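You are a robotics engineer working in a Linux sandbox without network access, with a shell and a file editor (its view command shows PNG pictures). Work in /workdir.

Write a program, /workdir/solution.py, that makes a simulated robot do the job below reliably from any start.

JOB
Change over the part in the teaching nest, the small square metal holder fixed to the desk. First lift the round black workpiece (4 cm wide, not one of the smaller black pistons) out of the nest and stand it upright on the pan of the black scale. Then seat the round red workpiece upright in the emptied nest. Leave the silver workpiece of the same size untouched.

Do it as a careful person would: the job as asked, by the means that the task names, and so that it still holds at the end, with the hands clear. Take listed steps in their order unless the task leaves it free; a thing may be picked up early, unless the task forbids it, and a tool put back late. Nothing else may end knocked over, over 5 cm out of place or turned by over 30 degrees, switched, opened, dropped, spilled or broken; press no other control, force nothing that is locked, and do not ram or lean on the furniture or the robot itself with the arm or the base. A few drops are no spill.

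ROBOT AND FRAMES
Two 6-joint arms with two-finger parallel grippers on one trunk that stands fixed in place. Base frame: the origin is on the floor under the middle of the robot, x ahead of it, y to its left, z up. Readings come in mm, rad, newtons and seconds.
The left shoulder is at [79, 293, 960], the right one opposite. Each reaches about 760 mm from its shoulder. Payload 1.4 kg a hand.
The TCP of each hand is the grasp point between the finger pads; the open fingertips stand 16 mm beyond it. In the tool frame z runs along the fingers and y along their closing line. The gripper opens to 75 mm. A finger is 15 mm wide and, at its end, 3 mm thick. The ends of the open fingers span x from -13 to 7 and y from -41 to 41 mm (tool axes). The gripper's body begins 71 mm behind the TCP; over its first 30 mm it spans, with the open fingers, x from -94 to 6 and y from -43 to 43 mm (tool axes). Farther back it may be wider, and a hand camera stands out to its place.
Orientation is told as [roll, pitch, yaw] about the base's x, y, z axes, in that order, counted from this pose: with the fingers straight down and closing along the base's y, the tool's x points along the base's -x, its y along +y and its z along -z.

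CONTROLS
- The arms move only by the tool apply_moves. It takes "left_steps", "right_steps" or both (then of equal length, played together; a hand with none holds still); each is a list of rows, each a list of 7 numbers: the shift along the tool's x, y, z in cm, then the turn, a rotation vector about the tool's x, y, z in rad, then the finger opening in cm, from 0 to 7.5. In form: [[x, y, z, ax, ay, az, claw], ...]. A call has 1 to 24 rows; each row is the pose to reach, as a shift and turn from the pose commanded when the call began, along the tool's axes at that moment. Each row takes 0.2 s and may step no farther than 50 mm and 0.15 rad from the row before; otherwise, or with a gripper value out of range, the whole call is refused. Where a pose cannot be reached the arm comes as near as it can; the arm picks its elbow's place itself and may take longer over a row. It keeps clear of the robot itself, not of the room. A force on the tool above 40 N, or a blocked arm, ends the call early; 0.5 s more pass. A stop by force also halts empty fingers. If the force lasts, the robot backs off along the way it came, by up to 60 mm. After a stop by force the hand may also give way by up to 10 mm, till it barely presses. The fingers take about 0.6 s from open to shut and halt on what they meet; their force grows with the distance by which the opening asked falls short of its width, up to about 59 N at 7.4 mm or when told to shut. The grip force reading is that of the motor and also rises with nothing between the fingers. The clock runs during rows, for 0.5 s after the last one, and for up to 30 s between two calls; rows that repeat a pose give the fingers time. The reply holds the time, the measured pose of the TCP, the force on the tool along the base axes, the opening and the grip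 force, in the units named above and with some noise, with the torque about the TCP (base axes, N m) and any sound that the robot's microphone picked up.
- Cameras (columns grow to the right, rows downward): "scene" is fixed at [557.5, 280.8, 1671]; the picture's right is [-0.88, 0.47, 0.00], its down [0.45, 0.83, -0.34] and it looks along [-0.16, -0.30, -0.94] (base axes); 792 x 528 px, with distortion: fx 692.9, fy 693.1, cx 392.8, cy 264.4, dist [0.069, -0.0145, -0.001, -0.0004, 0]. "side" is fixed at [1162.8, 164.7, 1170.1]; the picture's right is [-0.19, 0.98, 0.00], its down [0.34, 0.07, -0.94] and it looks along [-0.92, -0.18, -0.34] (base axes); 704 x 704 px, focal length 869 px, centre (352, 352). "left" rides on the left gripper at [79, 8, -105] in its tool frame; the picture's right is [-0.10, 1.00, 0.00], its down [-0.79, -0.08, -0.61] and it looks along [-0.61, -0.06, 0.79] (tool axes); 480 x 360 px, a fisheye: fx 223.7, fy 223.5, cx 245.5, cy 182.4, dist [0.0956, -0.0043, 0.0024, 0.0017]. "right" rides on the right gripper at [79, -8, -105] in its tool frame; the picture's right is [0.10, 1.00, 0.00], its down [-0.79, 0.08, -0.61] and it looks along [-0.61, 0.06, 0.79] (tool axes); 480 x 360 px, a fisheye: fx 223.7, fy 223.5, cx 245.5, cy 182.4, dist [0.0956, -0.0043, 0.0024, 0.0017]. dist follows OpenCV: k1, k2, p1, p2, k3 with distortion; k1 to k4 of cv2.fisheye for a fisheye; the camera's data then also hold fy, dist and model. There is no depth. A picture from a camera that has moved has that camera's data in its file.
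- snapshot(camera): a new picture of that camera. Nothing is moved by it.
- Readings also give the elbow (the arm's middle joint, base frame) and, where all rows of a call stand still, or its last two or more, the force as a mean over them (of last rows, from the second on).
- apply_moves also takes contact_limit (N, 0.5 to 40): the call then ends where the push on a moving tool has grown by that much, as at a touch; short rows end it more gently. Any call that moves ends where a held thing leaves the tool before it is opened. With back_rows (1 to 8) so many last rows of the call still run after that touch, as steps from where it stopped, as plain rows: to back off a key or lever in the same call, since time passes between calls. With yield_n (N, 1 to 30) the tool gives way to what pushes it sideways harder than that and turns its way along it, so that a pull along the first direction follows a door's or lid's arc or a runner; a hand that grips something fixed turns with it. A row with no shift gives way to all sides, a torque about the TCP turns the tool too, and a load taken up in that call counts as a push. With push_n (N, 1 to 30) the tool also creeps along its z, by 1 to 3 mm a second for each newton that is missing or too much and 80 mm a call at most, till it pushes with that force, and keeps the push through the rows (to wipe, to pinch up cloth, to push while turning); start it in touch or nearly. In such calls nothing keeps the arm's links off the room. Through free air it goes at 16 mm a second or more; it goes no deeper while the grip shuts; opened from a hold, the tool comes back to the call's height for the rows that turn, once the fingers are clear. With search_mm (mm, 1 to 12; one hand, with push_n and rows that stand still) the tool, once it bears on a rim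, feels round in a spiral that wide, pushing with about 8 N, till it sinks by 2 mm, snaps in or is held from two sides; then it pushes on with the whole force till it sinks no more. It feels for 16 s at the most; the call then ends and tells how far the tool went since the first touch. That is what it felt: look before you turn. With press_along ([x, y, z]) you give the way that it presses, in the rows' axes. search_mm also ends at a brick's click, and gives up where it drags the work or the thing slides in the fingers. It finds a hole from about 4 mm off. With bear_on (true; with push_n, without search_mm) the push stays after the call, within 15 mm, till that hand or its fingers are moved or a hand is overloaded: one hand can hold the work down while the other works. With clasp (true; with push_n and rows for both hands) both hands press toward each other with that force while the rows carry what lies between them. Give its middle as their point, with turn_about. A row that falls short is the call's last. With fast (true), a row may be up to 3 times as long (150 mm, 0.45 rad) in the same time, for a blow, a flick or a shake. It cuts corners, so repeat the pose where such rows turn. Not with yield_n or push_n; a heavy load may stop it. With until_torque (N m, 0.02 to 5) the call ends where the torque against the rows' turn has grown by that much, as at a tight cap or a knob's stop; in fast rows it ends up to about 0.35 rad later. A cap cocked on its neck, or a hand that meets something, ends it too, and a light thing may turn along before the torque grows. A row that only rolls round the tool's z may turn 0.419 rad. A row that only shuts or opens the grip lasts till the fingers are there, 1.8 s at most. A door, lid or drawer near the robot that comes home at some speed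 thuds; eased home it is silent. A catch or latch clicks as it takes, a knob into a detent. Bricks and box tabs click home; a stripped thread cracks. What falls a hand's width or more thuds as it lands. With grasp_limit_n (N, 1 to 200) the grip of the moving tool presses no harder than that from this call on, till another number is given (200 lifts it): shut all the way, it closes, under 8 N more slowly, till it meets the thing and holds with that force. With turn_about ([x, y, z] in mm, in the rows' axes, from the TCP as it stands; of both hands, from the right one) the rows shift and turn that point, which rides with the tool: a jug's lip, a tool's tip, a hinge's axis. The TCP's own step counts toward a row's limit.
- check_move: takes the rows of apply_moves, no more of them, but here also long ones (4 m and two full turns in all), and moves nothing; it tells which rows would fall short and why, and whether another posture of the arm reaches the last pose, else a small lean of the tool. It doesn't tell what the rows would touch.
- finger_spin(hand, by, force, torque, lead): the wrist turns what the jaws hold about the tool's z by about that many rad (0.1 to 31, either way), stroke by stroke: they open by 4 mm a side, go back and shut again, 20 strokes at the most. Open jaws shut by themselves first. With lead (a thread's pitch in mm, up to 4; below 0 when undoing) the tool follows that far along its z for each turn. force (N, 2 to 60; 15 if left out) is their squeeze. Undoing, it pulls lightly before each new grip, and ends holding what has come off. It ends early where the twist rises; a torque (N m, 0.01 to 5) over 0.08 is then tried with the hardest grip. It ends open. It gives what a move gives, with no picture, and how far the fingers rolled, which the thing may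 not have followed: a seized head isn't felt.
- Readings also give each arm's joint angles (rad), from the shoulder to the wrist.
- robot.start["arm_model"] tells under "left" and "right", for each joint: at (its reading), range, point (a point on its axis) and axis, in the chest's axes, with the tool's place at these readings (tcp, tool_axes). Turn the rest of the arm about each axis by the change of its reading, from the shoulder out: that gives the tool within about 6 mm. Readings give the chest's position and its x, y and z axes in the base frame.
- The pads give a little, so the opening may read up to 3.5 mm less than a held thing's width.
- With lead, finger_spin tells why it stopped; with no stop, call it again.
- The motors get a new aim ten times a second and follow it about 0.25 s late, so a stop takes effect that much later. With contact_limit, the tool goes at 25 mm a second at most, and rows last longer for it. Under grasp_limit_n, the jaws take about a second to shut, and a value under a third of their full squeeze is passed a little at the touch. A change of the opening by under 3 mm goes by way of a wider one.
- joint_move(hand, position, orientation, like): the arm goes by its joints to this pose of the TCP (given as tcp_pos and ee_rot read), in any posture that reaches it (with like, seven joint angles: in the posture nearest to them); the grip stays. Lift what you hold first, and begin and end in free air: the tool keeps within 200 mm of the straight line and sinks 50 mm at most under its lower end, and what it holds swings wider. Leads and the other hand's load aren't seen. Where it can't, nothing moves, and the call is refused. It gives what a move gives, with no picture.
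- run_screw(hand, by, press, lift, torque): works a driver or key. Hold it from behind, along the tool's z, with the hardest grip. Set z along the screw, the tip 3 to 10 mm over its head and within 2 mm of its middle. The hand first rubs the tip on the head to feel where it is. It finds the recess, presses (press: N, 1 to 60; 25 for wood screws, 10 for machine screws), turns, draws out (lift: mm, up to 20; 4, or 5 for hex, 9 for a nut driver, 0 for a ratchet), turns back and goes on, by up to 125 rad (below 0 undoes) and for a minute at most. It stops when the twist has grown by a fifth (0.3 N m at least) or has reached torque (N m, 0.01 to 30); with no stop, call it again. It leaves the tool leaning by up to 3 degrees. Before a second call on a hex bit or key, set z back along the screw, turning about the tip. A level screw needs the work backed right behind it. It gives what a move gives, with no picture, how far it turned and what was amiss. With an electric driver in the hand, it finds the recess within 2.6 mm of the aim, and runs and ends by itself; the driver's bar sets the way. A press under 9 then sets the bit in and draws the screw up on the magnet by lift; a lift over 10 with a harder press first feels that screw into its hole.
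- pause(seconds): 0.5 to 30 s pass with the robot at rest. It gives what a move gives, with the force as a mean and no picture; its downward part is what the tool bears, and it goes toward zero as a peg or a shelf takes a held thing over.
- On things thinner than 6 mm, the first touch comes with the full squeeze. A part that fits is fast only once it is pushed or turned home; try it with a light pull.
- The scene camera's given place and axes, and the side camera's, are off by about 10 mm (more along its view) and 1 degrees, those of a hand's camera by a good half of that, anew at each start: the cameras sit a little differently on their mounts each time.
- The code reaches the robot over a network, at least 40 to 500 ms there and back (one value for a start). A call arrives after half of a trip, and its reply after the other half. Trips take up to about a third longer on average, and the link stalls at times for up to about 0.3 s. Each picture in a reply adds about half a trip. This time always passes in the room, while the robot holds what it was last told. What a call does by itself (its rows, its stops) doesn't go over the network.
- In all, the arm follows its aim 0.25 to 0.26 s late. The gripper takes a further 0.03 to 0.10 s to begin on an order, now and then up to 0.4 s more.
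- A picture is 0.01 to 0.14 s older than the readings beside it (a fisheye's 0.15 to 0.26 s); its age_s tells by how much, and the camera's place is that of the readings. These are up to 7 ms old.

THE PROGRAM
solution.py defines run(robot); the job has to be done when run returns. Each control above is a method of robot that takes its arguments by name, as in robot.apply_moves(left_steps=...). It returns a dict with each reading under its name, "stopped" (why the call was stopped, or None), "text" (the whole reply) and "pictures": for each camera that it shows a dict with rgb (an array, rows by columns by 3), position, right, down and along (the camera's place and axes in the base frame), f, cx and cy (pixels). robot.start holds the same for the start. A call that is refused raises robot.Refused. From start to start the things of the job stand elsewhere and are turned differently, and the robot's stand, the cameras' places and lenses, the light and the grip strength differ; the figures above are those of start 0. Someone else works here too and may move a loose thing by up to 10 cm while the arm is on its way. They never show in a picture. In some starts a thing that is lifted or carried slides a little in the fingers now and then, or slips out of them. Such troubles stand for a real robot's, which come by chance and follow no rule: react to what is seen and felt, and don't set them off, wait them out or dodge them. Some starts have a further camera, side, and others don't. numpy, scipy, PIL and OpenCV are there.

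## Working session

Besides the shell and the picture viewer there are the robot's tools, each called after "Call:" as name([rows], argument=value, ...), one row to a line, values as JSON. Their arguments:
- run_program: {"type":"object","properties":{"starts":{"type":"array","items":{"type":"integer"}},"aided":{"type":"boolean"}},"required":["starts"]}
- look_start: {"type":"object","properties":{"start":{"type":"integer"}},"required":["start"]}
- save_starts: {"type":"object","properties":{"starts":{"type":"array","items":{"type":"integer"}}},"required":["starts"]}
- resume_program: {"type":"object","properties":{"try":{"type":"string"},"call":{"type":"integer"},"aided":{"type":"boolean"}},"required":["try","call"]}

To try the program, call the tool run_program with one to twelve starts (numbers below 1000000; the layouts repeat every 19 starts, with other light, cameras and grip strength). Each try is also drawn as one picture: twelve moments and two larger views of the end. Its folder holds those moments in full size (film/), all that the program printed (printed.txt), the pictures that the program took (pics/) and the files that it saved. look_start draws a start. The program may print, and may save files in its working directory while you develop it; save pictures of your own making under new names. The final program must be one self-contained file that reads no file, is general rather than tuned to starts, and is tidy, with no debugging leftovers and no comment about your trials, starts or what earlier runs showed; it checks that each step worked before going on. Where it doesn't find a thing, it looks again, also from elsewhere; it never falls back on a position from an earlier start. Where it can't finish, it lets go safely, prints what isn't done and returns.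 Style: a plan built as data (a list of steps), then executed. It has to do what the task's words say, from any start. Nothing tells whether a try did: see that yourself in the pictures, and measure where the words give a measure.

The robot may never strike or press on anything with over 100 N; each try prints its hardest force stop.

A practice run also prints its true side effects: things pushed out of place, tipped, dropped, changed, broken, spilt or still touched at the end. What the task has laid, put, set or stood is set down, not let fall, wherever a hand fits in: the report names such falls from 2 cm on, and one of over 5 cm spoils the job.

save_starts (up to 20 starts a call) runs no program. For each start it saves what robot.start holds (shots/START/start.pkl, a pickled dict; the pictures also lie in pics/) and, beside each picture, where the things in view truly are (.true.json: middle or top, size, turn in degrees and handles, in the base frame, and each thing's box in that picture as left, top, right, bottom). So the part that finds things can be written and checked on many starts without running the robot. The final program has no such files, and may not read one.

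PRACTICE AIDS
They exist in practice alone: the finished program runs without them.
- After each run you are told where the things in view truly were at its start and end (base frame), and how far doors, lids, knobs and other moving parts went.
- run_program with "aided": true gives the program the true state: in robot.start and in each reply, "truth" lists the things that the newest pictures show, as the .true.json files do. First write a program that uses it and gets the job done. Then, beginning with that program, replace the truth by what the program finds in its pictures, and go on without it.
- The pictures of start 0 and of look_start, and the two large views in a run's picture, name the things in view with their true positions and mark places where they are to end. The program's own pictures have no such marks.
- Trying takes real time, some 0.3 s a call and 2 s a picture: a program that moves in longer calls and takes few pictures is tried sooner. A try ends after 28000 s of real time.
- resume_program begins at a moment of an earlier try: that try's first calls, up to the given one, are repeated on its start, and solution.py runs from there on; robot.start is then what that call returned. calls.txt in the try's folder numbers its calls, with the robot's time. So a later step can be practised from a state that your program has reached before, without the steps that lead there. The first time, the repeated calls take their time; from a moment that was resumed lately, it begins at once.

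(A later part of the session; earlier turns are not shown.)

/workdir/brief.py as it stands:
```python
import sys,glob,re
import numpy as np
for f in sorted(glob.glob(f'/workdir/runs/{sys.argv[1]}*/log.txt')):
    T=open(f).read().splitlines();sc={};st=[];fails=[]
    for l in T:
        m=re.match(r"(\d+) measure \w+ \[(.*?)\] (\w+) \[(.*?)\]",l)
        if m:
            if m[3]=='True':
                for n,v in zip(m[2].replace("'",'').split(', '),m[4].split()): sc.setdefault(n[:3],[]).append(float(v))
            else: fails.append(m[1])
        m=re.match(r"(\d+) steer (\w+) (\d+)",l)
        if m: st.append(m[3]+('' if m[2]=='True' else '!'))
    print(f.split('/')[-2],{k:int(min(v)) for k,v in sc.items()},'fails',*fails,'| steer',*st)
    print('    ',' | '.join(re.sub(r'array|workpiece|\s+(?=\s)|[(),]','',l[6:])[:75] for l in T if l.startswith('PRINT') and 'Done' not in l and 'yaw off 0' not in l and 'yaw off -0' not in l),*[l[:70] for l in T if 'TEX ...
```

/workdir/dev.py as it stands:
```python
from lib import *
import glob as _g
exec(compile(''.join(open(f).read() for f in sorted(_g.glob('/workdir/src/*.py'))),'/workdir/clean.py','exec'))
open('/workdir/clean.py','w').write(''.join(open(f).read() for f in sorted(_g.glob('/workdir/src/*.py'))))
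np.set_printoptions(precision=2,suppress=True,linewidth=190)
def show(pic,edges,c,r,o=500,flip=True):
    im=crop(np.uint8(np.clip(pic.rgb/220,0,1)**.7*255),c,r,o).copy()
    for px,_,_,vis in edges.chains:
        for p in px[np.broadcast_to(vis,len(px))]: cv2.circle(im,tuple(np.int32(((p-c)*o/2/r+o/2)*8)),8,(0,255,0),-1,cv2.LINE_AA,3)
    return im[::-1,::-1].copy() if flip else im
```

Call:
run_program(starts=[1,3,4,6,8,9,11,12,13,14,17,18])

```text
start 1: the program ran to its end; ended at 180 s after 146 calls; force stops 0; side effects: none; picture: runs/014_start1/film.png
truly, at the start (base frame, mm): black workpiece middle [635.0, 85.0, 799.0], turned -90.0 degrees; parts scale pan top [598.0, -55.0, 768.0], turned -90.0 degrees; red workpiece middle [474.0, 132.0, 762.0], turned 170.0 degrees; teaching nest on the desk top [635.0, 85.0, 788.0], turned -90.0 degrees; silver workpiece middle [516.0, 253.0, 762.0], turned 173.0 degrees; parts scale tare button middle [494.0, -110.0, 769.0], slid to -0.0 (shut 0.0, open 2.0); parts scale middle [580.0, -55.0, 759.0], turned -90.0 degrees
truly, at the end (base frame, mm): black workpiece middle [586.0, -56.0, 779.0], turned -105.0 degrees; parts scale pan top [598.0, -55.0, 768.0], turned -90.0 degrees; red workpiece middle [635.0, 85.0, 800.0], turned 162.0 degrees; teaching nest on the desk top [635.0, 85.0, 788.0], turned -90.0 degrees; silver workpiece middle [516.0, 253.0, 762.0], turned 173.0 degrees; parts scale tare button middle [494.0, -110.0, 769.0], slid to -0.0 (shut 0.0, open 2.0)
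truly, parts that move: parts scale tare button slides from 0 (shut) to 2 (open) mm: -0 at the start, -0 to -0 on the way, -0 at the end; feed key slides from 0 (shut) to 2 (open) mm: -0 at the start, -0 to -0 on the way, -0 at the end
Done.

start 3: the program ran to its end; ended at 237 s after 148 calls; force stops 0; side effects: none; picture: runs/014_start3/film.png
truly, at the start (base frame, mm): black workpiece middle [635.0, 85.0, 799.0], turned -90.0 degrees; parts scale pan top [598.0, -55.0, 768.0], turned -90.0 degrees; red workpiece middle [502.0, 269.0, 762.0], turned 36.0 degrees; teaching nest on the desk top [635.0, 85.0, 788.0], turned -90.0 degrees; silver workpiece middle [561.0, 162.0, 762.0], turned -53.0 degrees; parts scale tare button middle [494.0, -110.0, 769.0], slid to -0.0 (shut 0.0, open 2.0); parts scale middle [580.0, -55.0, 759.0], turned -90.0 degrees; marker pen middle [690.0, 150.0, 759.0], turned -2.0 degrees
truly, at the end (base frame, mm): black workpiece middle [599.0, -57.0, 779.0], turned -104.0 degrees; parts scale pan top [598.0, -55.0, 768.0], turned -90.0 degrees; red workpiece middle [636.0, 84.0, 800.0], turned 22.0 degrees; teaching nest on the desk top [635.0, 85.0, 788.0], turned -90.0 degrees; silver workpiece middle [561.0, 162.0, 762.0], turned -53.0 degrees; parts scale tare button middle [494.0, -110.0, 769.0], slid to -0.0 (shut 0.0, open 2.0)
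truly, parts that move: parts scale tare button slides from 0 (shut) to 2 (open) mm: -0 at the start, -0 to -0 on the way, -0 at the end; feed key slides from 0 (shut) to 2 (open) mm: -0 at the start, -0 to -0 on the way, -0 at the end; swing key slides from 0 (shut) to 2 (open) mm: -0 at the start, -0 to -0 on the way, -0 at the end
Done.

start 4: the program ran to its end; ended at 149 s after 126 calls; force stops 0; side effects: none; picture: runs/014_start4/film.png
truly, at the start (base frame, mm): black workpiece middle [635.0, 35.0, 799.0], turned -90.0 degrees; parts scale pan top [598.0, -105.0, 768.0], turned -90.0 degrees; red workpiece middle [400.0, 99.0, 762.0], turned 55.0 degrees; teaching nest on the desk top [635.0, 35.0, 788.0], turned -90.0 degrees; silver workpiece middle [473.0, 163.0, 762.0], turned -169.0 degrees; parts scale tare button middle [494.0, -160.0, 769.0], slid to -0.0 (shut 0.0, open 2.0); parts scale middle [580.0, -105.0, 759.0], turned -90.0 degrees; marker pen middle [690.0, 100.0, 759.0], turned -2.0 degrees
truly, at the end (base frame, mm): black workpiece middle [604.0, -104.0, 779.0], turned -98.0 degrees; parts scale pan top [598.0, -105.0, 768.0], turned -90.0 degrees; red workpiece middle [636.0, 34.0, 800.0], turned 69.0 degrees; teaching nest on the desk top [635.0, 35.0, 788.0], turned -90.0 degrees; silver workpiece middle [473.0, 163.0, 762.0], turned -169.0 degrees; parts scale tare button middle [494.0, -160.0, 769.0], slid to -0.0 (shut 0.0, open 2.0)
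truly, parts that move: parts scale tare button slides from 0 (shut) to 2 (open) mm: -0 at the start, -0 to -0 on the way, -0 at the end; feed key slides from 0 (shut) to 2 (open) mm: -0 at the start, -0 to -0 on the way, -0 at the end; swing key slides from 0 (shut) to 2 (open) mm: -0 at the start, -0 to -0 on the way, -0 at the end
Done.

start 6: the program ran to its end; ended at 142 s after 120 calls; force stops 0; side effects: none; picture: runs/014_start6/film.png
truly, at the start (base frame, mm): black workpiece middle [635.0, 85.0, 799.0], turned -90.0 degrees; parts scale pan top [598.0, -55.0, 768.0], turned -90.0 degrees; red workpiece middle [511.0, 272.0, 762.0], turned -35.0 degrees; teaching nest on the desk top [635.0, 85.0, 788.0], turned -90.0 degrees; silver workpiece middle [523.0, 178.0, 762.0], turned -179.0 degrees; parts scale tare button middle [494.0, -110.0, 769.0], slid to -0.0 (shut 0.0, open 2.0); parts scale middle [580.0, -55.0, 759.0], turned -90.0 degrees
truly, at the end (base frame, mm): black workpiece middle [596.0, -54.0, 779.0], turned -101.0 degrees; parts scale pan top [598.0, -55.0, 768.0], turned -90.0 degrees; red workpiece middle [636.0, 83.0, 800.0], turned -52.0 degrees; teaching nest on the desk top [635.0, 85.0, 788.0], turned -90.0 degrees; silver workpiece middle [523.0, 178.0, 762.0], turned -179.0 degrees; parts scale tare button middle [494.0, -110.0, 769.0], slid to -0.0 (shut 0.0, open 2.0)
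truly, parts that move: parts scale tare button slides from 0 (shut) to 2 (open) mm: -0 at the start, -0 to -0 on the way, -0 at the end; feed key slides from 0 (shut) to 2 (open) mm: -0 at the start, -0 to -0 on the way, -0 at the end; test key slides from 0 (shut) to 2 (open) mm: -0 at the start, -0 to -0 on the way, -0 at the end
Done.

start 8: the program ran to its end; ended at 156 s after 128 calls; force stops 0; side effects: none; picture: runs/014_start8/film.png
truly, at the start (base frame, mm): black workpiece middle [585.0, -15.0, 799.0], turned -90.0 degrees; parts scale pan top [548.0, -155.0, 768.0], turned -90.0 degrees; red workpiece middle [436.0, 129.0, 762.0], turned -91.0 degrees; teaching nest on the desk top [585.0, -15.0, 788.0], turned -90.0 degrees; silver workpiece middle [375.0, 244.0, 762.0], turned -135.0 degrees; parts scale tare button middle [444.0, -210.0, 769.0], slid to -0.0 (shut 0.0, open 2.0); parts scale middle [530.0, -155.0, 759.0], turned -90.0 degrees; marker pen middle [640.0, 50.0, 759.0], turned -2.0 degrees; silver piston middle [697.0, -85.0, 764.0], turned -90.0 degrees
truly, at the end (base frame, mm): black workpiece middle [553.0, -156.0, 779.0], turned -100.0 degrees; parts scale pan top [548.0, -155.0, 768.0], turned -90.0 degrees; red workpiece middle [586.0, -12.0, 800.0], turned -112.0 degrees; teaching nest on the desk top [585.0, -15.0, 788.0], turned -90.0 degrees; silver workpiece middle [375.0, 244.0, 762.0], turned -135.0 degrees; parts scale tare button middle [444.0, -210.0, 769.0], slid to -0.0 (shut 0.0, open 2.0); parts scale middle [530.0, -155.0, 759.0], turned -90.0 degrees
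truly, parts that move: parts scale tare button slides from 0 (shut) to 2 (open) mm: -0 at the start, -0 to -0 on the way, -0 at the end; feed key slides from 0 (shut) to 2 (open) mm: -0 at the start, -0 to -0 on the way, -0 at the end; swing key slides from 0 (shut) to 2 (open) mm: -0 at the start, -0 to -0 on the way, -0 at the end; test key slides from 0 (shut) to 2 (open) mm: -0 at the start, -0 to -0 on the way, -0 at the end; laptop space key slides from 0 (shut) to 1 (open) mm: -0 at the start, -0 to -0 on the way, -0 at the end
Done.

start 9: the program ran to its end; ended at 162 s after 133 calls; force stops 0; side effects: none; picture: runs/014_start9/film.png
truly, at the start (base frame, mm): black workpiece middle [585.0, -15.0, 799.0], turned -90.0 degrees; parts scale pan top [548.0, -155.0, 768.0], turned -90.0 degrees; red workpiece middle [440.0, 59.0, 762.0], turned -83.0 degrees; teaching nest on the desk top [585.0, -15.0, 788.0], turned -90.0 degrees; silver workpiece middle [429.0, 198.0, 762.0], turned 28.0 degrees; parts scale tare button middle [444.0, -210.0, 769.0], slid to -0.0 (shut 0.0, open 2.0); parts scale middle [530.0, -155.0, 759.0], turned -90.0 degrees; marker pen middle [640.0, 50.0, 759.0], turned -2.0 degrees
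truly, at the end (base frame, mm): black workpiece middle [551.0, -156.0, 779.0], turned -99.0 degrees; parts scale pan top [548.0, -155.0, 768.0], turned -90.0 degrees; red workpiece middle [587.0, -14.0, 800.0], turned -99.0 degrees; teaching nest on the desk top [585.0, -15.0, 788.0], turned -90.0 degrees; silver workpiece middle [429.0, 198.0, 762.0], turned 28.0 degrees; parts scale tare button middle [444.0, -210.0, 769.0], slid to -0.0 (shut 0.0, open 2.0); parts scale middle [530.0, -155.0, 759.0], turned -90.0 degrees
truly, parts that move: parts scale tare button slides from 0 (shut) to 2 (open) mm: -0 at the start, -0 to -0 on the way, -0 at the end; swing key slides from 0 (shut) to 2 (open) mm: -0 at the start, -0 to -0 on the way, -0 at the end; test key slides from 0 (shut) to 2 (open) mm: -0 at the start, -0 to -0 on the way, -0 at the end; laptop space key slides from 0 (shut) to 1 (open) mm: -0 at the start, -0 to -0 on the way, -0 at the end; feed key slides from 0 (shut) to 2 (open) mm: -0 at the start, -0 to -0 on the way, -0 at the end
Done.

start 11: the program ran to its end; ended at 196 s after 147 calls; force stops 0; side effects: none; picture: runs/014_start11/film.png
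truly, at the start (base frame, mm): black workpiece middle [635.0, 85.0, 799.0], turned -90.0 degrees; parts scale pan top [598.0, -55.0, 768.0], turned -90.0 degrees; red workpiece middle [428.0, 258.0, 762.0], turned -147.0 degrees; teaching nest on the desk top [635.0, 85.0, 788.0], turned -90.0 degrees; silver workpiece middle [444.0, 365.0, 762.0], turned -161.0 degrees; parts scale tare button middle [494.0, -110.0, 769.0], slid to -0.0 (shut 0.0, open 2.0); parts scale middle [580.0, -55.0, 759.0], turned -90.0 degrees; cross screwdriver middle [635.0, -490.0, 765.0], turned -87.0 degrees; marker pen middle [690.0, 150.0, 759.0], turned -2.0 degrees
truly, at the end (base frame, mm): black workpiece middle [597.0, -55.0, 779.0], turned -102.0 degrees; parts scale pan top [598.0, -55.0, 768.0], turned -90.0 degrees; red workpiece middle [637.0, 85.0, 800.0], turned -162.0 degrees; teaching nest on the desk top [635.0, 85.0, 788.0], turned -90.0 degrees; silver workpiece middle [444.0, 365.0, 762.0], turned -161.0 degrees; parts scale tare button middle [494.0, -110.0, 769.0], slid to -0.0 (shut 0.0, open 2.0)
truly, parts that move: parts scale tare button slides from 0 (shut) to 2 (open) mm: -0 at the start, -0 to -0 on the way, -0 at the end; feed key slides from 0 (shut) to 2 (open) mm: -0 at the start, -0 to -0 on the way, -0 at the end
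Done.

start 12: the program ran to its end; ended at 174 s after 122 calls; force stops 0; side effects: none; picture: runs/014_start12/film.png
truly, at the start (base frame, mm): black workpiece middle [635.0, 35.0, 799.0], turned -90.0 degrees; parts scale pan top [598.0, -105.0, 768.0], turned -90.0 degrees; red workpiece middle [372.0, 107.0, 762.0], turned 133.0 degrees; teaching nest on the desk top [635.0, 35.0, 788.0], turned -90.0 degrees; silver workpiece middle [544.0, 201.0, 762.0], turned -132.0 degrees; parts scale tare button middle [494.0, -160.0, 769.0], slid to -0.0 (shut 0.0, open 2.0); parts scale middle [580.0, -105.0, 759.0], turned -90.0 degrees; marker pen middle [690.0, 100.0, 759.0], turned -2.0 degrees
truly, at the end (base frame, mm): black workpiece middle [603.0, -104.0, 779.0], turned -98.0 degrees; parts scale pan top [598.0, -105.0, 768.0], turned -90.0 degrees; red workpiece middle [637.0, 34.0, 800.0], turned 139.0 degrees; teaching nest on the desk top [635.0, 35.0, 788.0], turned -90.0 degrees; silver workpiece middle [544.0, 201.0, 762.0], turned -132.0 degrees; parts scale tare button middle [494.0, -160.0, 769.0], slid to -0.0 (shut 0.0, open 2.0)
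truly, parts that move: parts scale tare button slides from 0 (shut) to 2 (open) mm: -0 at the start, -0 to -0 on the way, -0 at the end; feed key slides from 0 (shut) to 2 (open) mm: -0 at the start, -0 to -0 on the way, -0 at the end; swing key slides from 0 (shut) to 2 (open) mm: -0 at the start, -0 to -0 on the way, -0 at the end
Done.

start 13: the program ran to its end; ended at 188 s after 151 calls; force stops 0; side effects: none; picture: runs/014_start13/film.png
truly, at the start (base frame, mm): black workpiece middle [685.0, -15.0, 799.0], turned -90.0 degrees; parts scale pan top [648.0, -155.0, 768.0], turned -90.0 degrees; red workpiece middle [539.0, 2.0, 762.0], turned 76.0 degrees; teaching nest on the desk top [685.0, -15.0, 788.0], turned -90.0 degrees; silver workpiece middle [515.0, 260.0, 762.0], turned 158.0 degrees; parts scale tare button middle [544.0, -210.0, 769.0], slid to -0.0 (shut 0.0, open 2.0); parts scale middle [630.0, -155.0, 759.0], turned -90.0 degrees
truly, at the end (base frame, mm): black workpiece middle [653.0, -155.0, 779.0], turned -102.0 degrees; parts scale pan top [648.0, -155.0, 768.0], turned -90.0 degrees; red workpiece middle [681.0, -17.0, 800.0], turned 75.0 degrees; teaching nest on the desk top [685.0, -15.0, 788.0], turned -90.0 degrees; silver workpiece middle [515.0, 260.0, 762.0], turned 158.0 degrees; parts scale tare button middle [544.0, -210.0, 769.0], slid to -0.0 (shut 0.0, open 2.0)
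truly, parts that move: parts scale tare button slides from 0 (shut) to 2 (open) mm: -0 at the start, -0 to -0 on the way, -0 at the end; feed key slides from 0 (shut) to 2 (open) mm: -0 at the start, -0 to -0 on the way, -0 at the end
Done.

start 14: the program ran to its end; ended at 174 s after 122 calls; force stops 0; side effects: none; picture: runs/014_start14/film.png
truly, at the start (base frame, mm): black workpiece middle [635.0, 35.0, 799.0], turned -90.0 degrees; parts scale pan top [598.0, -105.0, 768.0], turned -90.0 degrees; red workpiece middle [491.0, 51.0, 762.0], turned 137.0 degrees; teaching nest on the desk top [635.0, 35.0, 788.0], turned -90.0 degrees; silver workpiece middle [478.0, 163.0, 762.0], turned 107.0 degrees; parts scale tare button middle [494.0, -160.0, 769.0], slid to -0.0 (shut 0.0, open 2.0); parts scale middle [580.0, -105.0, 759.0], turned -90.0 degrees; marker pen middle [690.0, 100.0, 759.0], turned -2.0 degrees
truly, at the end (base frame, mm): black workpiece middle [600.0, -105.0, 779.0], turned -97.0 degrees; parts scale pan top [598.0, -105.0, 768.0], turned -90.0 degrees; red workpiece middle [636.0, 33.0, 800.0], turned 142.0 degrees; teaching nest on the desk top [635.0, 35.0, 788.0], turned -90.0 degrees; silver workpiece middle [478.0, 163.0, 762.0], turned 107.0 degrees; parts scale tare button middle [494.0, -160.0, 769.0], slid to -0.0 (shut 0.0, open 2.0)
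truly, parts that move: parts scale tare button slides from 0 (shut) to 2 (open) mm: -0 at the start, -0 to -0 on the way, -0 at the end; feed key slides from 0 (shut) to 2 (open) mm: -0 at the start, -0 to -0 on the way, -0 at the end; swing key slides from 0 (shut) to 2 (open) mm: -0 at the start, -0 to -0 on the way, -0 at the end
Done.

start 17: the program ran to its end; ended at 140 s after 121 calls; force stops 0; side effects: none; picture: runs/014_start17/film.png
truly, at the start (base frame, mm): black workpiece middle [585.0, 35.0, 799.0], turned -90.0 degrees; parts scale pan top [548.0, -105.0, 768.0], turned -90.0 degrees; red workpiece middle [511.0, 137.0, 762.0], turned -80.0 degrees; teaching nest on the desk top [585.0, 35.0, 788.0], turned -90.0 degrees; silver workpiece middle [342.0, 140.0, 762.0], turned -23.0 degrees; parts scale tare button middle [444.0, -160.0, 769.0], slid to -0.0 (shut 0.0, open 2.0); parts scale middle [530.0, -105.0, 759.0], turned -90.0 degrees; marker pen middle [640.0, 100.0, 759.0], turned -2.0 degrees
truly, at the end (base frame, mm): black workpiece middle [552.0, -105.0, 779.0], turned -97.0 degrees; parts scale pan top [548.0, -105.0, 768.0], turned -90.0 degrees; red workpiece middle [587.0, 34.0, 800.0], turned -86.0 degrees; teaching nest on the desk top [585.0, 35.0, 788.0], turned -90.0 degrees; silver workpiece middle [342.0, 140.0, 762.0], turned -23.0 degrees; parts scale tare button middle [444.0, -160.0, 769.0], slid to -0.0 (shut 0.0, open 2.0); parts scale middle [530.0, -105.0, 759.0], turned -90.0 degrees; cross screwdriver middle [585.0, -540.0, 765.0], turned -87.0 degrees
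truly, parts that move: parts scale tare button slides from 0 (shut) to 2 (open) mm: -0 at the start, -0 to -0 on the way, -0 at the end; feed key slides from 0 (shut) to 2 (open) mm: -0 at the start, -0 to -0 on the way, -0 at the end; swing key slides from 0 (shut) to 2 (open) mm: -0 at the start, -0 to -0 on the way, -0 at the end
Done.

start 18: the program ran to its end; ended at 213 s after 127 calls; force stops 0; side effects: none; picture: runs/014_start18/film.png
truly, at the start (base frame, mm): black workpiece middle [635.0, -15.0, 799.0], turned -90.0 degrees; parts scale pan top [598.0, -155.0, 768.0], turned -90.0 degrees; red workpiece middle [543.0, 101.0, 762.0], turned -135.0 degrees; teaching nest on the desk top [635.0, -15.0, 788.0], turned -90.0 degrees; silver workpiece middle [403.0, -15.0, 762.0], turned -82.0 degrees; parts scale tare button middle [494.0, -210.0, 769.0], slid to -0.0 (shut 0.0, open 2.0); parts scale middle [580.0, -155.0, 759.0], turned -90.0 degrees; marker pen middle [690.0, 50.0, 759.0], turned -2.0 degrees
truly, at the end (base frame, mm): black workpiece middle [603.0, -154.0, 779.0], turned -100.0 degrees; parts scale pan top [598.0, -155.0, 768.0], turned -90.0 degrees; red workpiece middle [636.0, -14.0, 800.0], turned -148.0 degrees; teaching nest on the desk top [635.0, -15.0, 788.0], turned -90.0 degrees; silver workpiece middle [403.0, -15.0, 762.0], turned -82.0 degrees; parts scale tare button middle [494.0, -210.0, 769.0], slid to -0.0 (shut 0.0, open 2.0); parts scale middle [580.0, -155.0, 759.0], turned -90.0 degrees
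truly, parts that move: parts scale tare button slides from 0 (shut) to 2 (open) mm: -0 at the start, -0 to -0 on the way, -0 at the end; swing key slides from 0 (shut) to 2 (open) mm: -0 at the start, -0 to -0 on the way, -0 at the end; test key slides from 0 (shut) to 2 (open) mm: -0 at the start, -0 to -0 on the way, -0 at the end; feed key slides from 0 (shut) to 2 (open) mm: -0 at the start, -0 to -0 on the way, -0 at the end
Done.
```

```bash
cd /workdir; cp -r src src_v14; python brief.py 014; grep -n -A22 "measure left \['scale'\]" runs/014_start1/log.txt | head -30 | cut -c1-190; tail -16 runs/014_start13/log.txt | cut -c1-200
```

```text
014_start1 {'bla': 57, 'nes': 66, 'sca': 74, 'red': 90} fails | steer 12 2 2 3 3 2 3 1 5 6 3
     64 down [-2. -2.7 -3.4] | 69 left [13.4 -2.4 15.5] | 73 red  [[468. 136. 762.] 0.94] | 74 yaw off 10.0 | 114 down [ 3.1 -0.6 -0.4] | 136 down [ 0.6 -1.4 -0.4] | 141 left [ 1. -1.4 -1.2] | 145 black  [[580. -50. 779.] 0.73 [ 631. -437. 761.] 0.49] | 146 red  [[628. 89. 800.] 0.92]
014_start11 {'bla': 68, 'nes': 65, 'sca': 79, 'red': 90} fails | steer 11 2 3 2 3 2 3 2 4 6 2
     61 down [ 1.9 0. -1.2] | 67 left [19.3 -0.8 16.7] | 71 red  [[441. 263. 762.] 0.83] | 115 down [ 3. -3.5 -0.6] | 137 down [ 2.7 -0.6 -0.7] | 142 left [ 3.3 -1. -1.2] | 146 black  [[607. -46. 779.] 0.78] | 147 red  [[646. 92. 800.] 0.86]
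014_start12 {'bla': 70, 'nes': 62, 'sca': 88, 'red': 87} fails | steer 3 2 3 2 3 2 3 2
     12 yaw off -3.0 | 55 down [ 1.8 0.5 -0.6] | 60 left [22.2 1.7 17.2] | 64 red  [[363. 98. 762.] 0.82] | 112 down [ 1.8 -1.1 0.2] | 117 left [ 2.8 -2.1 -1.2] | 121 black  [[ 594. -106. 779.] 0.71] | 122 red  [[626. 30. 800.] 0.86]
014_start13 {'bla': 50, 'nes': 57, 'sca': 87, 'red': 88} fails | steer 4 3 4 3 6 1 5 1 5 3 0
     58 down [ 2.1 -0.3 1. ] | 64 left [22.5 0.7 17.2] | 68 red  [[528. 8. 762.] 0.86] | 121 down [ 7.9 2.9 10.6] | 141 down [ 1.4 0.7 -0.6] | 146 left [-4.2 -2.1 0.3] | 150 black  [[ 641. -147. 779.] 0.69] | 151 red  [[669. -12. 800.] 0.95]
014_start14 {'bla': 50, 'nes': 60, 'sca': 94, 'red': 84} fails | steer 3 2 2 3 2 3 3 2 2
     12 yaw off -3.0 | 56 down [0.1 0. 1.7] | 61 left [18.4 -0.5 17.2] | 65 red  [[487. 51. 762.] 0.93] | 112 down [ 2.4 -2.7 -0.4] | 117 left [ 3.8 -3.5 -1.6] | 121 black  [[ 596. -103. 779.] 0.7] | 122 red  [[632. 34. 800.] 0.97]
014_start17 {'bla': 71, 'nes': 61, 'sca': 86, 'red': 89} fails | steer 3 3 3 1 4 2 3 0
     12 yaw off -4.0 | 54 down [ 1. -0.1 -0.2] | 59 left [20.1 0.7 17.6] | 63 red  [[516. 124. 762.] 0.92] | 111 down [ 2.9 -1.1 -0.4] | 116 left [ 2.4 -1.2 -0.7] | 120 black  [[ 557. -124. 779.] 0.71] | 121 red  [[592. 20. 800.] 0.82]
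014_start18 {'bla': 58, 'nes': 55, 'sca': 86, 'red': 77} fails | steer 3 3 3 2 3 2 2 1
     25 yaw off -1.0 | 67 down [ 3. 0.7 -0.3] | 72 left [23.9 1.7 16.6] | 76 red  [[554. 113. 762.] 0.95] | 116 down [ 2.1 1.7 -0.2] | 122 left [ 2. 1.8 -0.3] | 126 black  [[ 613. -141. 779.] 0.86] | 127 red  [[647. -2. 800.] 0.96]
014_start3 {'bla': 63, 'nes': 67, 'sca': 76, 'red': 88} fails | steer 4 4 6 2 5 2 2 0 4 7 1
     63 down [ 3.9 -3.1 -0.9] | 68 left [22. -3.5 16.1] | 72 red  [[497. 261. 762.] 0.8] | 116 down [ 4.1 -2.9 -0.7] | 139 down [ 1.4 -1. -0.2] | 143 left [ 3.9 -2. -1.3] | 147 black  [[599. -60. 779.] 0.74] | 148 red  [[633. 81. 800.] 0.86]
014_start4 {'bla': 55, 'nes': 56, 'sca': 90, 'red': 82} fails | steer 4 2 3 2 6 3 2 1
     12 yaw off -2.0 | 57 down [ 1.8 1. -2.3] | 62 left [23.1 2.3 17.3] | 66 red  [[385. 81. 762.] 0.92] | 73 yaw off -10.0 | 117 down [ 0.8 -0.6 0.5] | 121 left [ 1. -1.1 -0.3] | 125 black  [[ 588. -123. 779.] 0.77] | 126 red  [[620. 15. 800.] 0.93]
014_start6 {'bla': 67, 'nes': 68, 'sca': 85, 'red': 87} fails | steer 3 5 5 2 3 2 3 3
     58 down [ 0.3 0.1 -2. ] | 63 left [17.5 1.1 17.2] | 67 red  [[503. 252. 762.] 0.95] | 110 down [ 1.7 -2.3 0.1] | 115 left [ 2.3 -2.7 -0.8] | 119 black  [[587. -70. 779.] 0.86] | 120 red  [[627. 65. 800.] 0.93]
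014_start8 {'bla': 72, 'nes': 53, 'sca': 87, 'red': 80} fails | steer 3 2 3 2 3 3 2 2
     24 yaw off -2.0 | 65 down [ 2.8 -0.6 -0.3] | 70 left [23.7 -0.4 16.4] | 74 red  [[422. 134. 762.] 0.88] | 118 down [1.2 2.9 1.1] | 123 left [1.3 3.1 0.5] | 127 black  [[ 539. -149. 779.] 0.69 [ 429. -198. 779.] 0.52] | 128 red  [[572. -6. 800.] 0.86]
014_start9 {'bla': 66, 'nes': 61, 'sca': 86, 'red': 77} fails 84 | steer 4 3 3 1 3 2 2 4
     24 yaw off -2.0 | 67 down [ 0.8 -0.9 -0.2] | 73 left [20.1 0. 17.6] | 77 red  [[449. 69. 762.] 0.97] | 123 down [2. 1.4 0.1] | 128 left [1.8 1.8 0.2] | 132 black  [[ 560. -150. 779.] 0.69 [ 592. -523. 761.] 0.51] | 133 red  [[596. -5. 800.] 0.97]
16:42 measure left ['scale'] True [82.] err [-9.7  8.9  5.2] [0.9 1.1 2.5] tip [537.6  -9.7 832.7] [-32.2  37.2] [array([566.6, -51.2])]
17-43 glide [579.  -50.3 815.4] miss [0.6 2.5 3.1]
18-45 load 0.7 [ 8.6  0.  16.6] [-0.7 38.7] gap 38.4
19:45 measure left ['scale'] True [74.] err [-9.7  8.9  0.4] [1.2 0.5 2. ] tip [579.7 -48.2 813.9] [-33.2  38.8] [array([560.4, -49.4])]
20-46 steer True 2 miss [ 0.2 -0.2  2.6] lead [-0.2 -1.7 -5.2]
21-49 load 0.6 [ 7.7 -0.3 18.4] [-0.4 37.4] gap 38.4
22:49 measure left ['scale'] True [78.] err [-9.7  8.9  0.4] [1.3 0.2 2. ] tip [575.7 -50.4 802.7] [-33.7  38.2] [array([560.8, -49.7])]
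23-50 steer True 2 miss [-0.6 -0.1  3.4] lead [ 0.3 -1.3 -2.6]
24-53 load 0.49 [ 7.7 -0.3 18.4] [-0.4 37.4] gap 38.4
25:53 measure left ['scale'] True [83.] err [-9.7  8.9  0.5] [ 1.3 -0.3  2. ] tip [574.6 -49.4 790.5] [-34.   37.8] [array([562.8, -49.9])]
26-54 steer True 3 miss [-0.9 -0.1 -0.3] lead [ 2.3 -0.5  0.4]
27-57 touch None 6 miss [ 0.9 -0.7 -3. ] [-2.6 -0.3 -4.2 -0.5  0.1]
28-64 load 0.44 [ 7.7 -0.3 18.4] [-0.4 37.4] gap 38.4
29:64 measure left ['scale'] True [87.] err [-9.7  8.9  0.6] [ 1.4 -0.9  2. ] tip [581.1 -50.  778.6] [-33.9  39.1] [array([566. , -48.3])]
30-PRINT 64 down [-2.  -2.7 -3.4]
31-67 glide [574.3 -45.5 816.6] miss [-0.6 -0.2 -9.7]
32-69 measure left ['black', 'scale'] True [57. 75.] err [-9.7  8.9  0.3] [ 1.  -0.3  2. ] tip [573.4 -45.7 806.7] [-33.8  37.7] [array([579.5, -50.6]), array([566. , -48.3])]
33-PRINT 69 left [13.4 -2.4 15.5]
34-70 glide [563.3 -39.  867. ] miss [-0.5  0.8 -9.8]
35-PRINT 73 red workpiece [(array([468., 136., 762.]), 0.94)]
36-PRINT 74 yaw off 10.0
37-74 glide [389.7 152.6 854.5] miss [0.4 0.6 2.8]
38-76 measure left ['red w'] True [97.] err [-9.7  8.9 10.5] [ 1.  -0.5  2. ] tip [390.  153.1 867.3] [-12.2  40.1] [array([472.7, 139.6])]
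39-77 glide [443.4 145.8 812.5] miss [-4.4  1.8 -0.4]
40-79 measure left ['red w'] True [97.] err [-9.7  8.9  7.1] [ 0.9 -0.7  2.1] tip [439.1 147.7 808.9] [-11.7  39.8] [array([470.7, 141. ])]
41-80 glide [466.8 141.8 786.5] miss [-4.3  1.2  0.9]
42-82 measure left ['red w'] True [96.] err [-9.7  8.9  6.1] [ 0.8 -1.   2.2] tip [462.7 143.1 786.5] [-11.6  40.2] [array([469.9, 140.5])]
43-83 steer True 3 miss [-1.3  0.3 -0.1] lead [ 5.  -1.3 -1.1]
44-87 measure left ['red w'] True [95.] err [-9.7  8.9  5.6] [ 0.9 -0.7  2.1] tip [468.6 140.8 763.8] [-11.8  39.3] [array([469.3, 140.3])]
45-90 glide [455.7 143.1 844.5] miss [-4.5  3.6 -9.6]
128 measure right ['nest'] True [60.] err [-14.9  -5.1  -7.9] [-1.   2.4 -0. ] tip [667.7 -11.8 819.8] [25.5 47.6] [array([672.7,  -9. ])]
129 steer True 3 miss [ 0.1 -0.   0.4] lead [1.5 1.7 2.3]
133 load 0.69 [ 7.2  0.3 16.8] [ 0.  38.8] gap 38.4
133 measure right ['nest'] True [60.] err [-13.8  -6.2  -8.1] [-0.7  2.4  0.2] tip [669.7 -10.9 809.4] [25.3 47.8] [array([672.7,  -9. ])]
134 steer True 0 miss [-0.2 -0.5  1.9] lead [1.6 1.7 2.6]
134 touch None 6 miss [ 0.8  0.8 -1.3] [ 1.5 -4.8 -1.5  0.  -0.7]
141 load 0.55 [ 7.2  0.3 16.8] [ 0.  38.8] gap 38.4
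141 measure right ['nest'] True [59.] err [-13.3  -6.4  -7.7] [-0.8  2.2  0.2] tip [671.8  -9.7 803.9] [25.3 48.2] [array([672.7,  -9. ])]
PRINT 141 down [ 1.4  0.7 -0.6]
144 glide [664.7 -13.8 841.9] miss [-0.3 -0.7 -9.5]
146 measure right ['red w', 'nest'] True [88. 65.] err [-14.1  -4.8  -8. ] [-0.9  2.5  0.1] tip [663.4 -13.  831.6] [25.4 47.4] [array([668.5, -11. ]), array([672.7,  -9. ])]
PRINT 146 left [-4.2 -2.1  0.3]
147 glide [657. -16. 867.] miss [ -0.5  -1.1 -14.9]
PRINT 150 black workpiece [(array([ 641., -147.,  779.]), 0.69)]
PRINT 151 red workpiece [(array([669., -12., 800.]), 0.95)]
PRINT 151 Done.
```

```bash
cd /workdir; grep -E "^(9[0-9]|1[0-2][0-9]) " runs/014_start13/log.txt | cut -c1-150; cat v.py; R=85 python v.py 014_start13 121 133 141 146
```

```text
90 glide [513.2  -1.4 844.5] miss [ -2.2  -2.4 -10.7]
92 load 0.93 [ 7.8  0.2 15.8] [-0.5 39.6] gap 38.4
93 glide [615.6 -36.4 846. ] miss [-2.7  0.5  2.3]
95 load 0.63 [10.3 -0.1  5.7] [-1.2 28.3] gap 38.4
95 measure right ['nest'] True [63.] err [-16.4  -2.6  -7. ] [-1.3  2.  -0.2] tip [609.7 -31.6 847.4] [25.9 49.6] [array([672.7,  -9. ])]
96 glide [673.7  -6.7 835.9] miss [-4.  -0.5 -3.6]
99 load 0.56 [10.  -0.   8.1] [-2.3 34.2] gap 38.4
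99 measure right ['nest'] True [64.] err [-15.1  -2.8  -7.6] [-1.1  2.4 -0. ] tip [672.4  -6.9 835.1] [25.4 49.3] [array([672.7,  -9. ])]
100 steer True 1 miss [-0.2  1.1  0. ] lead [ 1.9 -1.1  4.3]
103 load 0.65 [ 8.   0.2 14.8] [-0.1 38.8] gap 38.4
103 measure right ['nest'] True [59.] err [-15.7  -3.5  -8.3] [-1.   2.4 -0. ] tip [671.7  -8.1 817.5] [25.3 48.3] [array([672.7,  -9. ])]
104 steer True 5 miss [ 0.8 -0.2  2.9] lead [3.5 0.2 8.9]
110 load 0.73 [ 7.5  0.2 16.3] [ 0.2 39.3] gap 38.4
110 measure right ['nest'] True [59.] err [-15.4  -3.1  -8. ] [-1.   2.4 -0.1] tip [670.1  -9.4 812.3] [25.2 47.8] [array([672.7,  -9. ])]
111 steer True 1 miss [-1.  -0.3 -1.3] lead [ 4.5  0.9 12.3]
112 touch None 8 miss [8.2 3.6 9.2] [ 0.4 -0.4  0.1 -0.3  0.8  0.1 -0.5]
121 load 0.6 [ 7.8  0.2 15.4] [-0.2 39.7] gap 38.4
121 measure right ['nest'] True [58.] err [-14.9  -3.5  -7.4] [-0.8  2.4 -0.1] tip [679.7  -6.8 814.5] [25.3 50.4] [array([672.7,  -9. ])]
122 steer True 5 miss [-0.5 -0.7 -2.5] lead [2.  1.7 7.1]
128 load 0.67 [ 7.8  0.2 15.5] [ 0.1 39.1] gap 38.4
128 measure right ['nest'] True [60.] err [-14.9  -5.1  -7.9] [-1.   2.4 -0. ] tip [667.7 -11.8 819.8] [25.5 47.6] [array([672.7,  -9. ])]
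129 steer True 3 miss [ 0.1 -0.   0.4] lead [1.5 1.7 2.3]
from dev import *
import sys
# usage: v.py run idx...  : hand pictures with fitted overlays
def view_logs(run,idx,r=100,o=500,c=(240,110),overlay=True):
    L=pickle.load(open(_g.glob(f'/workdir/runs/{run}*/log.pkl')[0],'rb'));ims=[]
    class R: start=L[0]
    for i in idx:
        e=L[i];cam=list(e['pictures'])[0];pic=Picture(e['pictures'][cam])
        if 'fit' in e and overlay:
            f=e['fit'];a=Arm(R,f['side']);a.reading=[x for x in L[:i] if 'left_tcp_pos' in x][-1];a.error=f['error'];a.mount=f['mount']
            th={t.name:t for t in(Nest(),Scale(),Piece('black',22.5),Piece('red',25.))}
            if f['load']: a.load=th[f['load']+' workpiece'];a.hold=f['hold']
            ch=draw_things(a.view(pic),{th[n]:p for n,p in f['places'].items()},()).chains
            if a.load: ch+=draw_things(View(pic,*a.mount,a.free_pixels(pic,False)),{a.load:a.hold},()).chains
        else: ch=[(np.zeros((1,2)),0,0,False)]
        im=show(pic,Edges(ch),np.array(c),r,o);cv2.putText(im,f'{run} {i}',(5,20),0,.6,(0,0,255),2);ims.append(im)
    return ims
import glob as _g
if __name__=='__main__':
    import os
    ims=view_logs(sys.argv[1],[int(x) for x in sys.argv[2:]],int(os.environ.get('R',100)),overlay=not os.environ.get('RAW'));save('a',tile(ims,min(3,len(ims))))
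```

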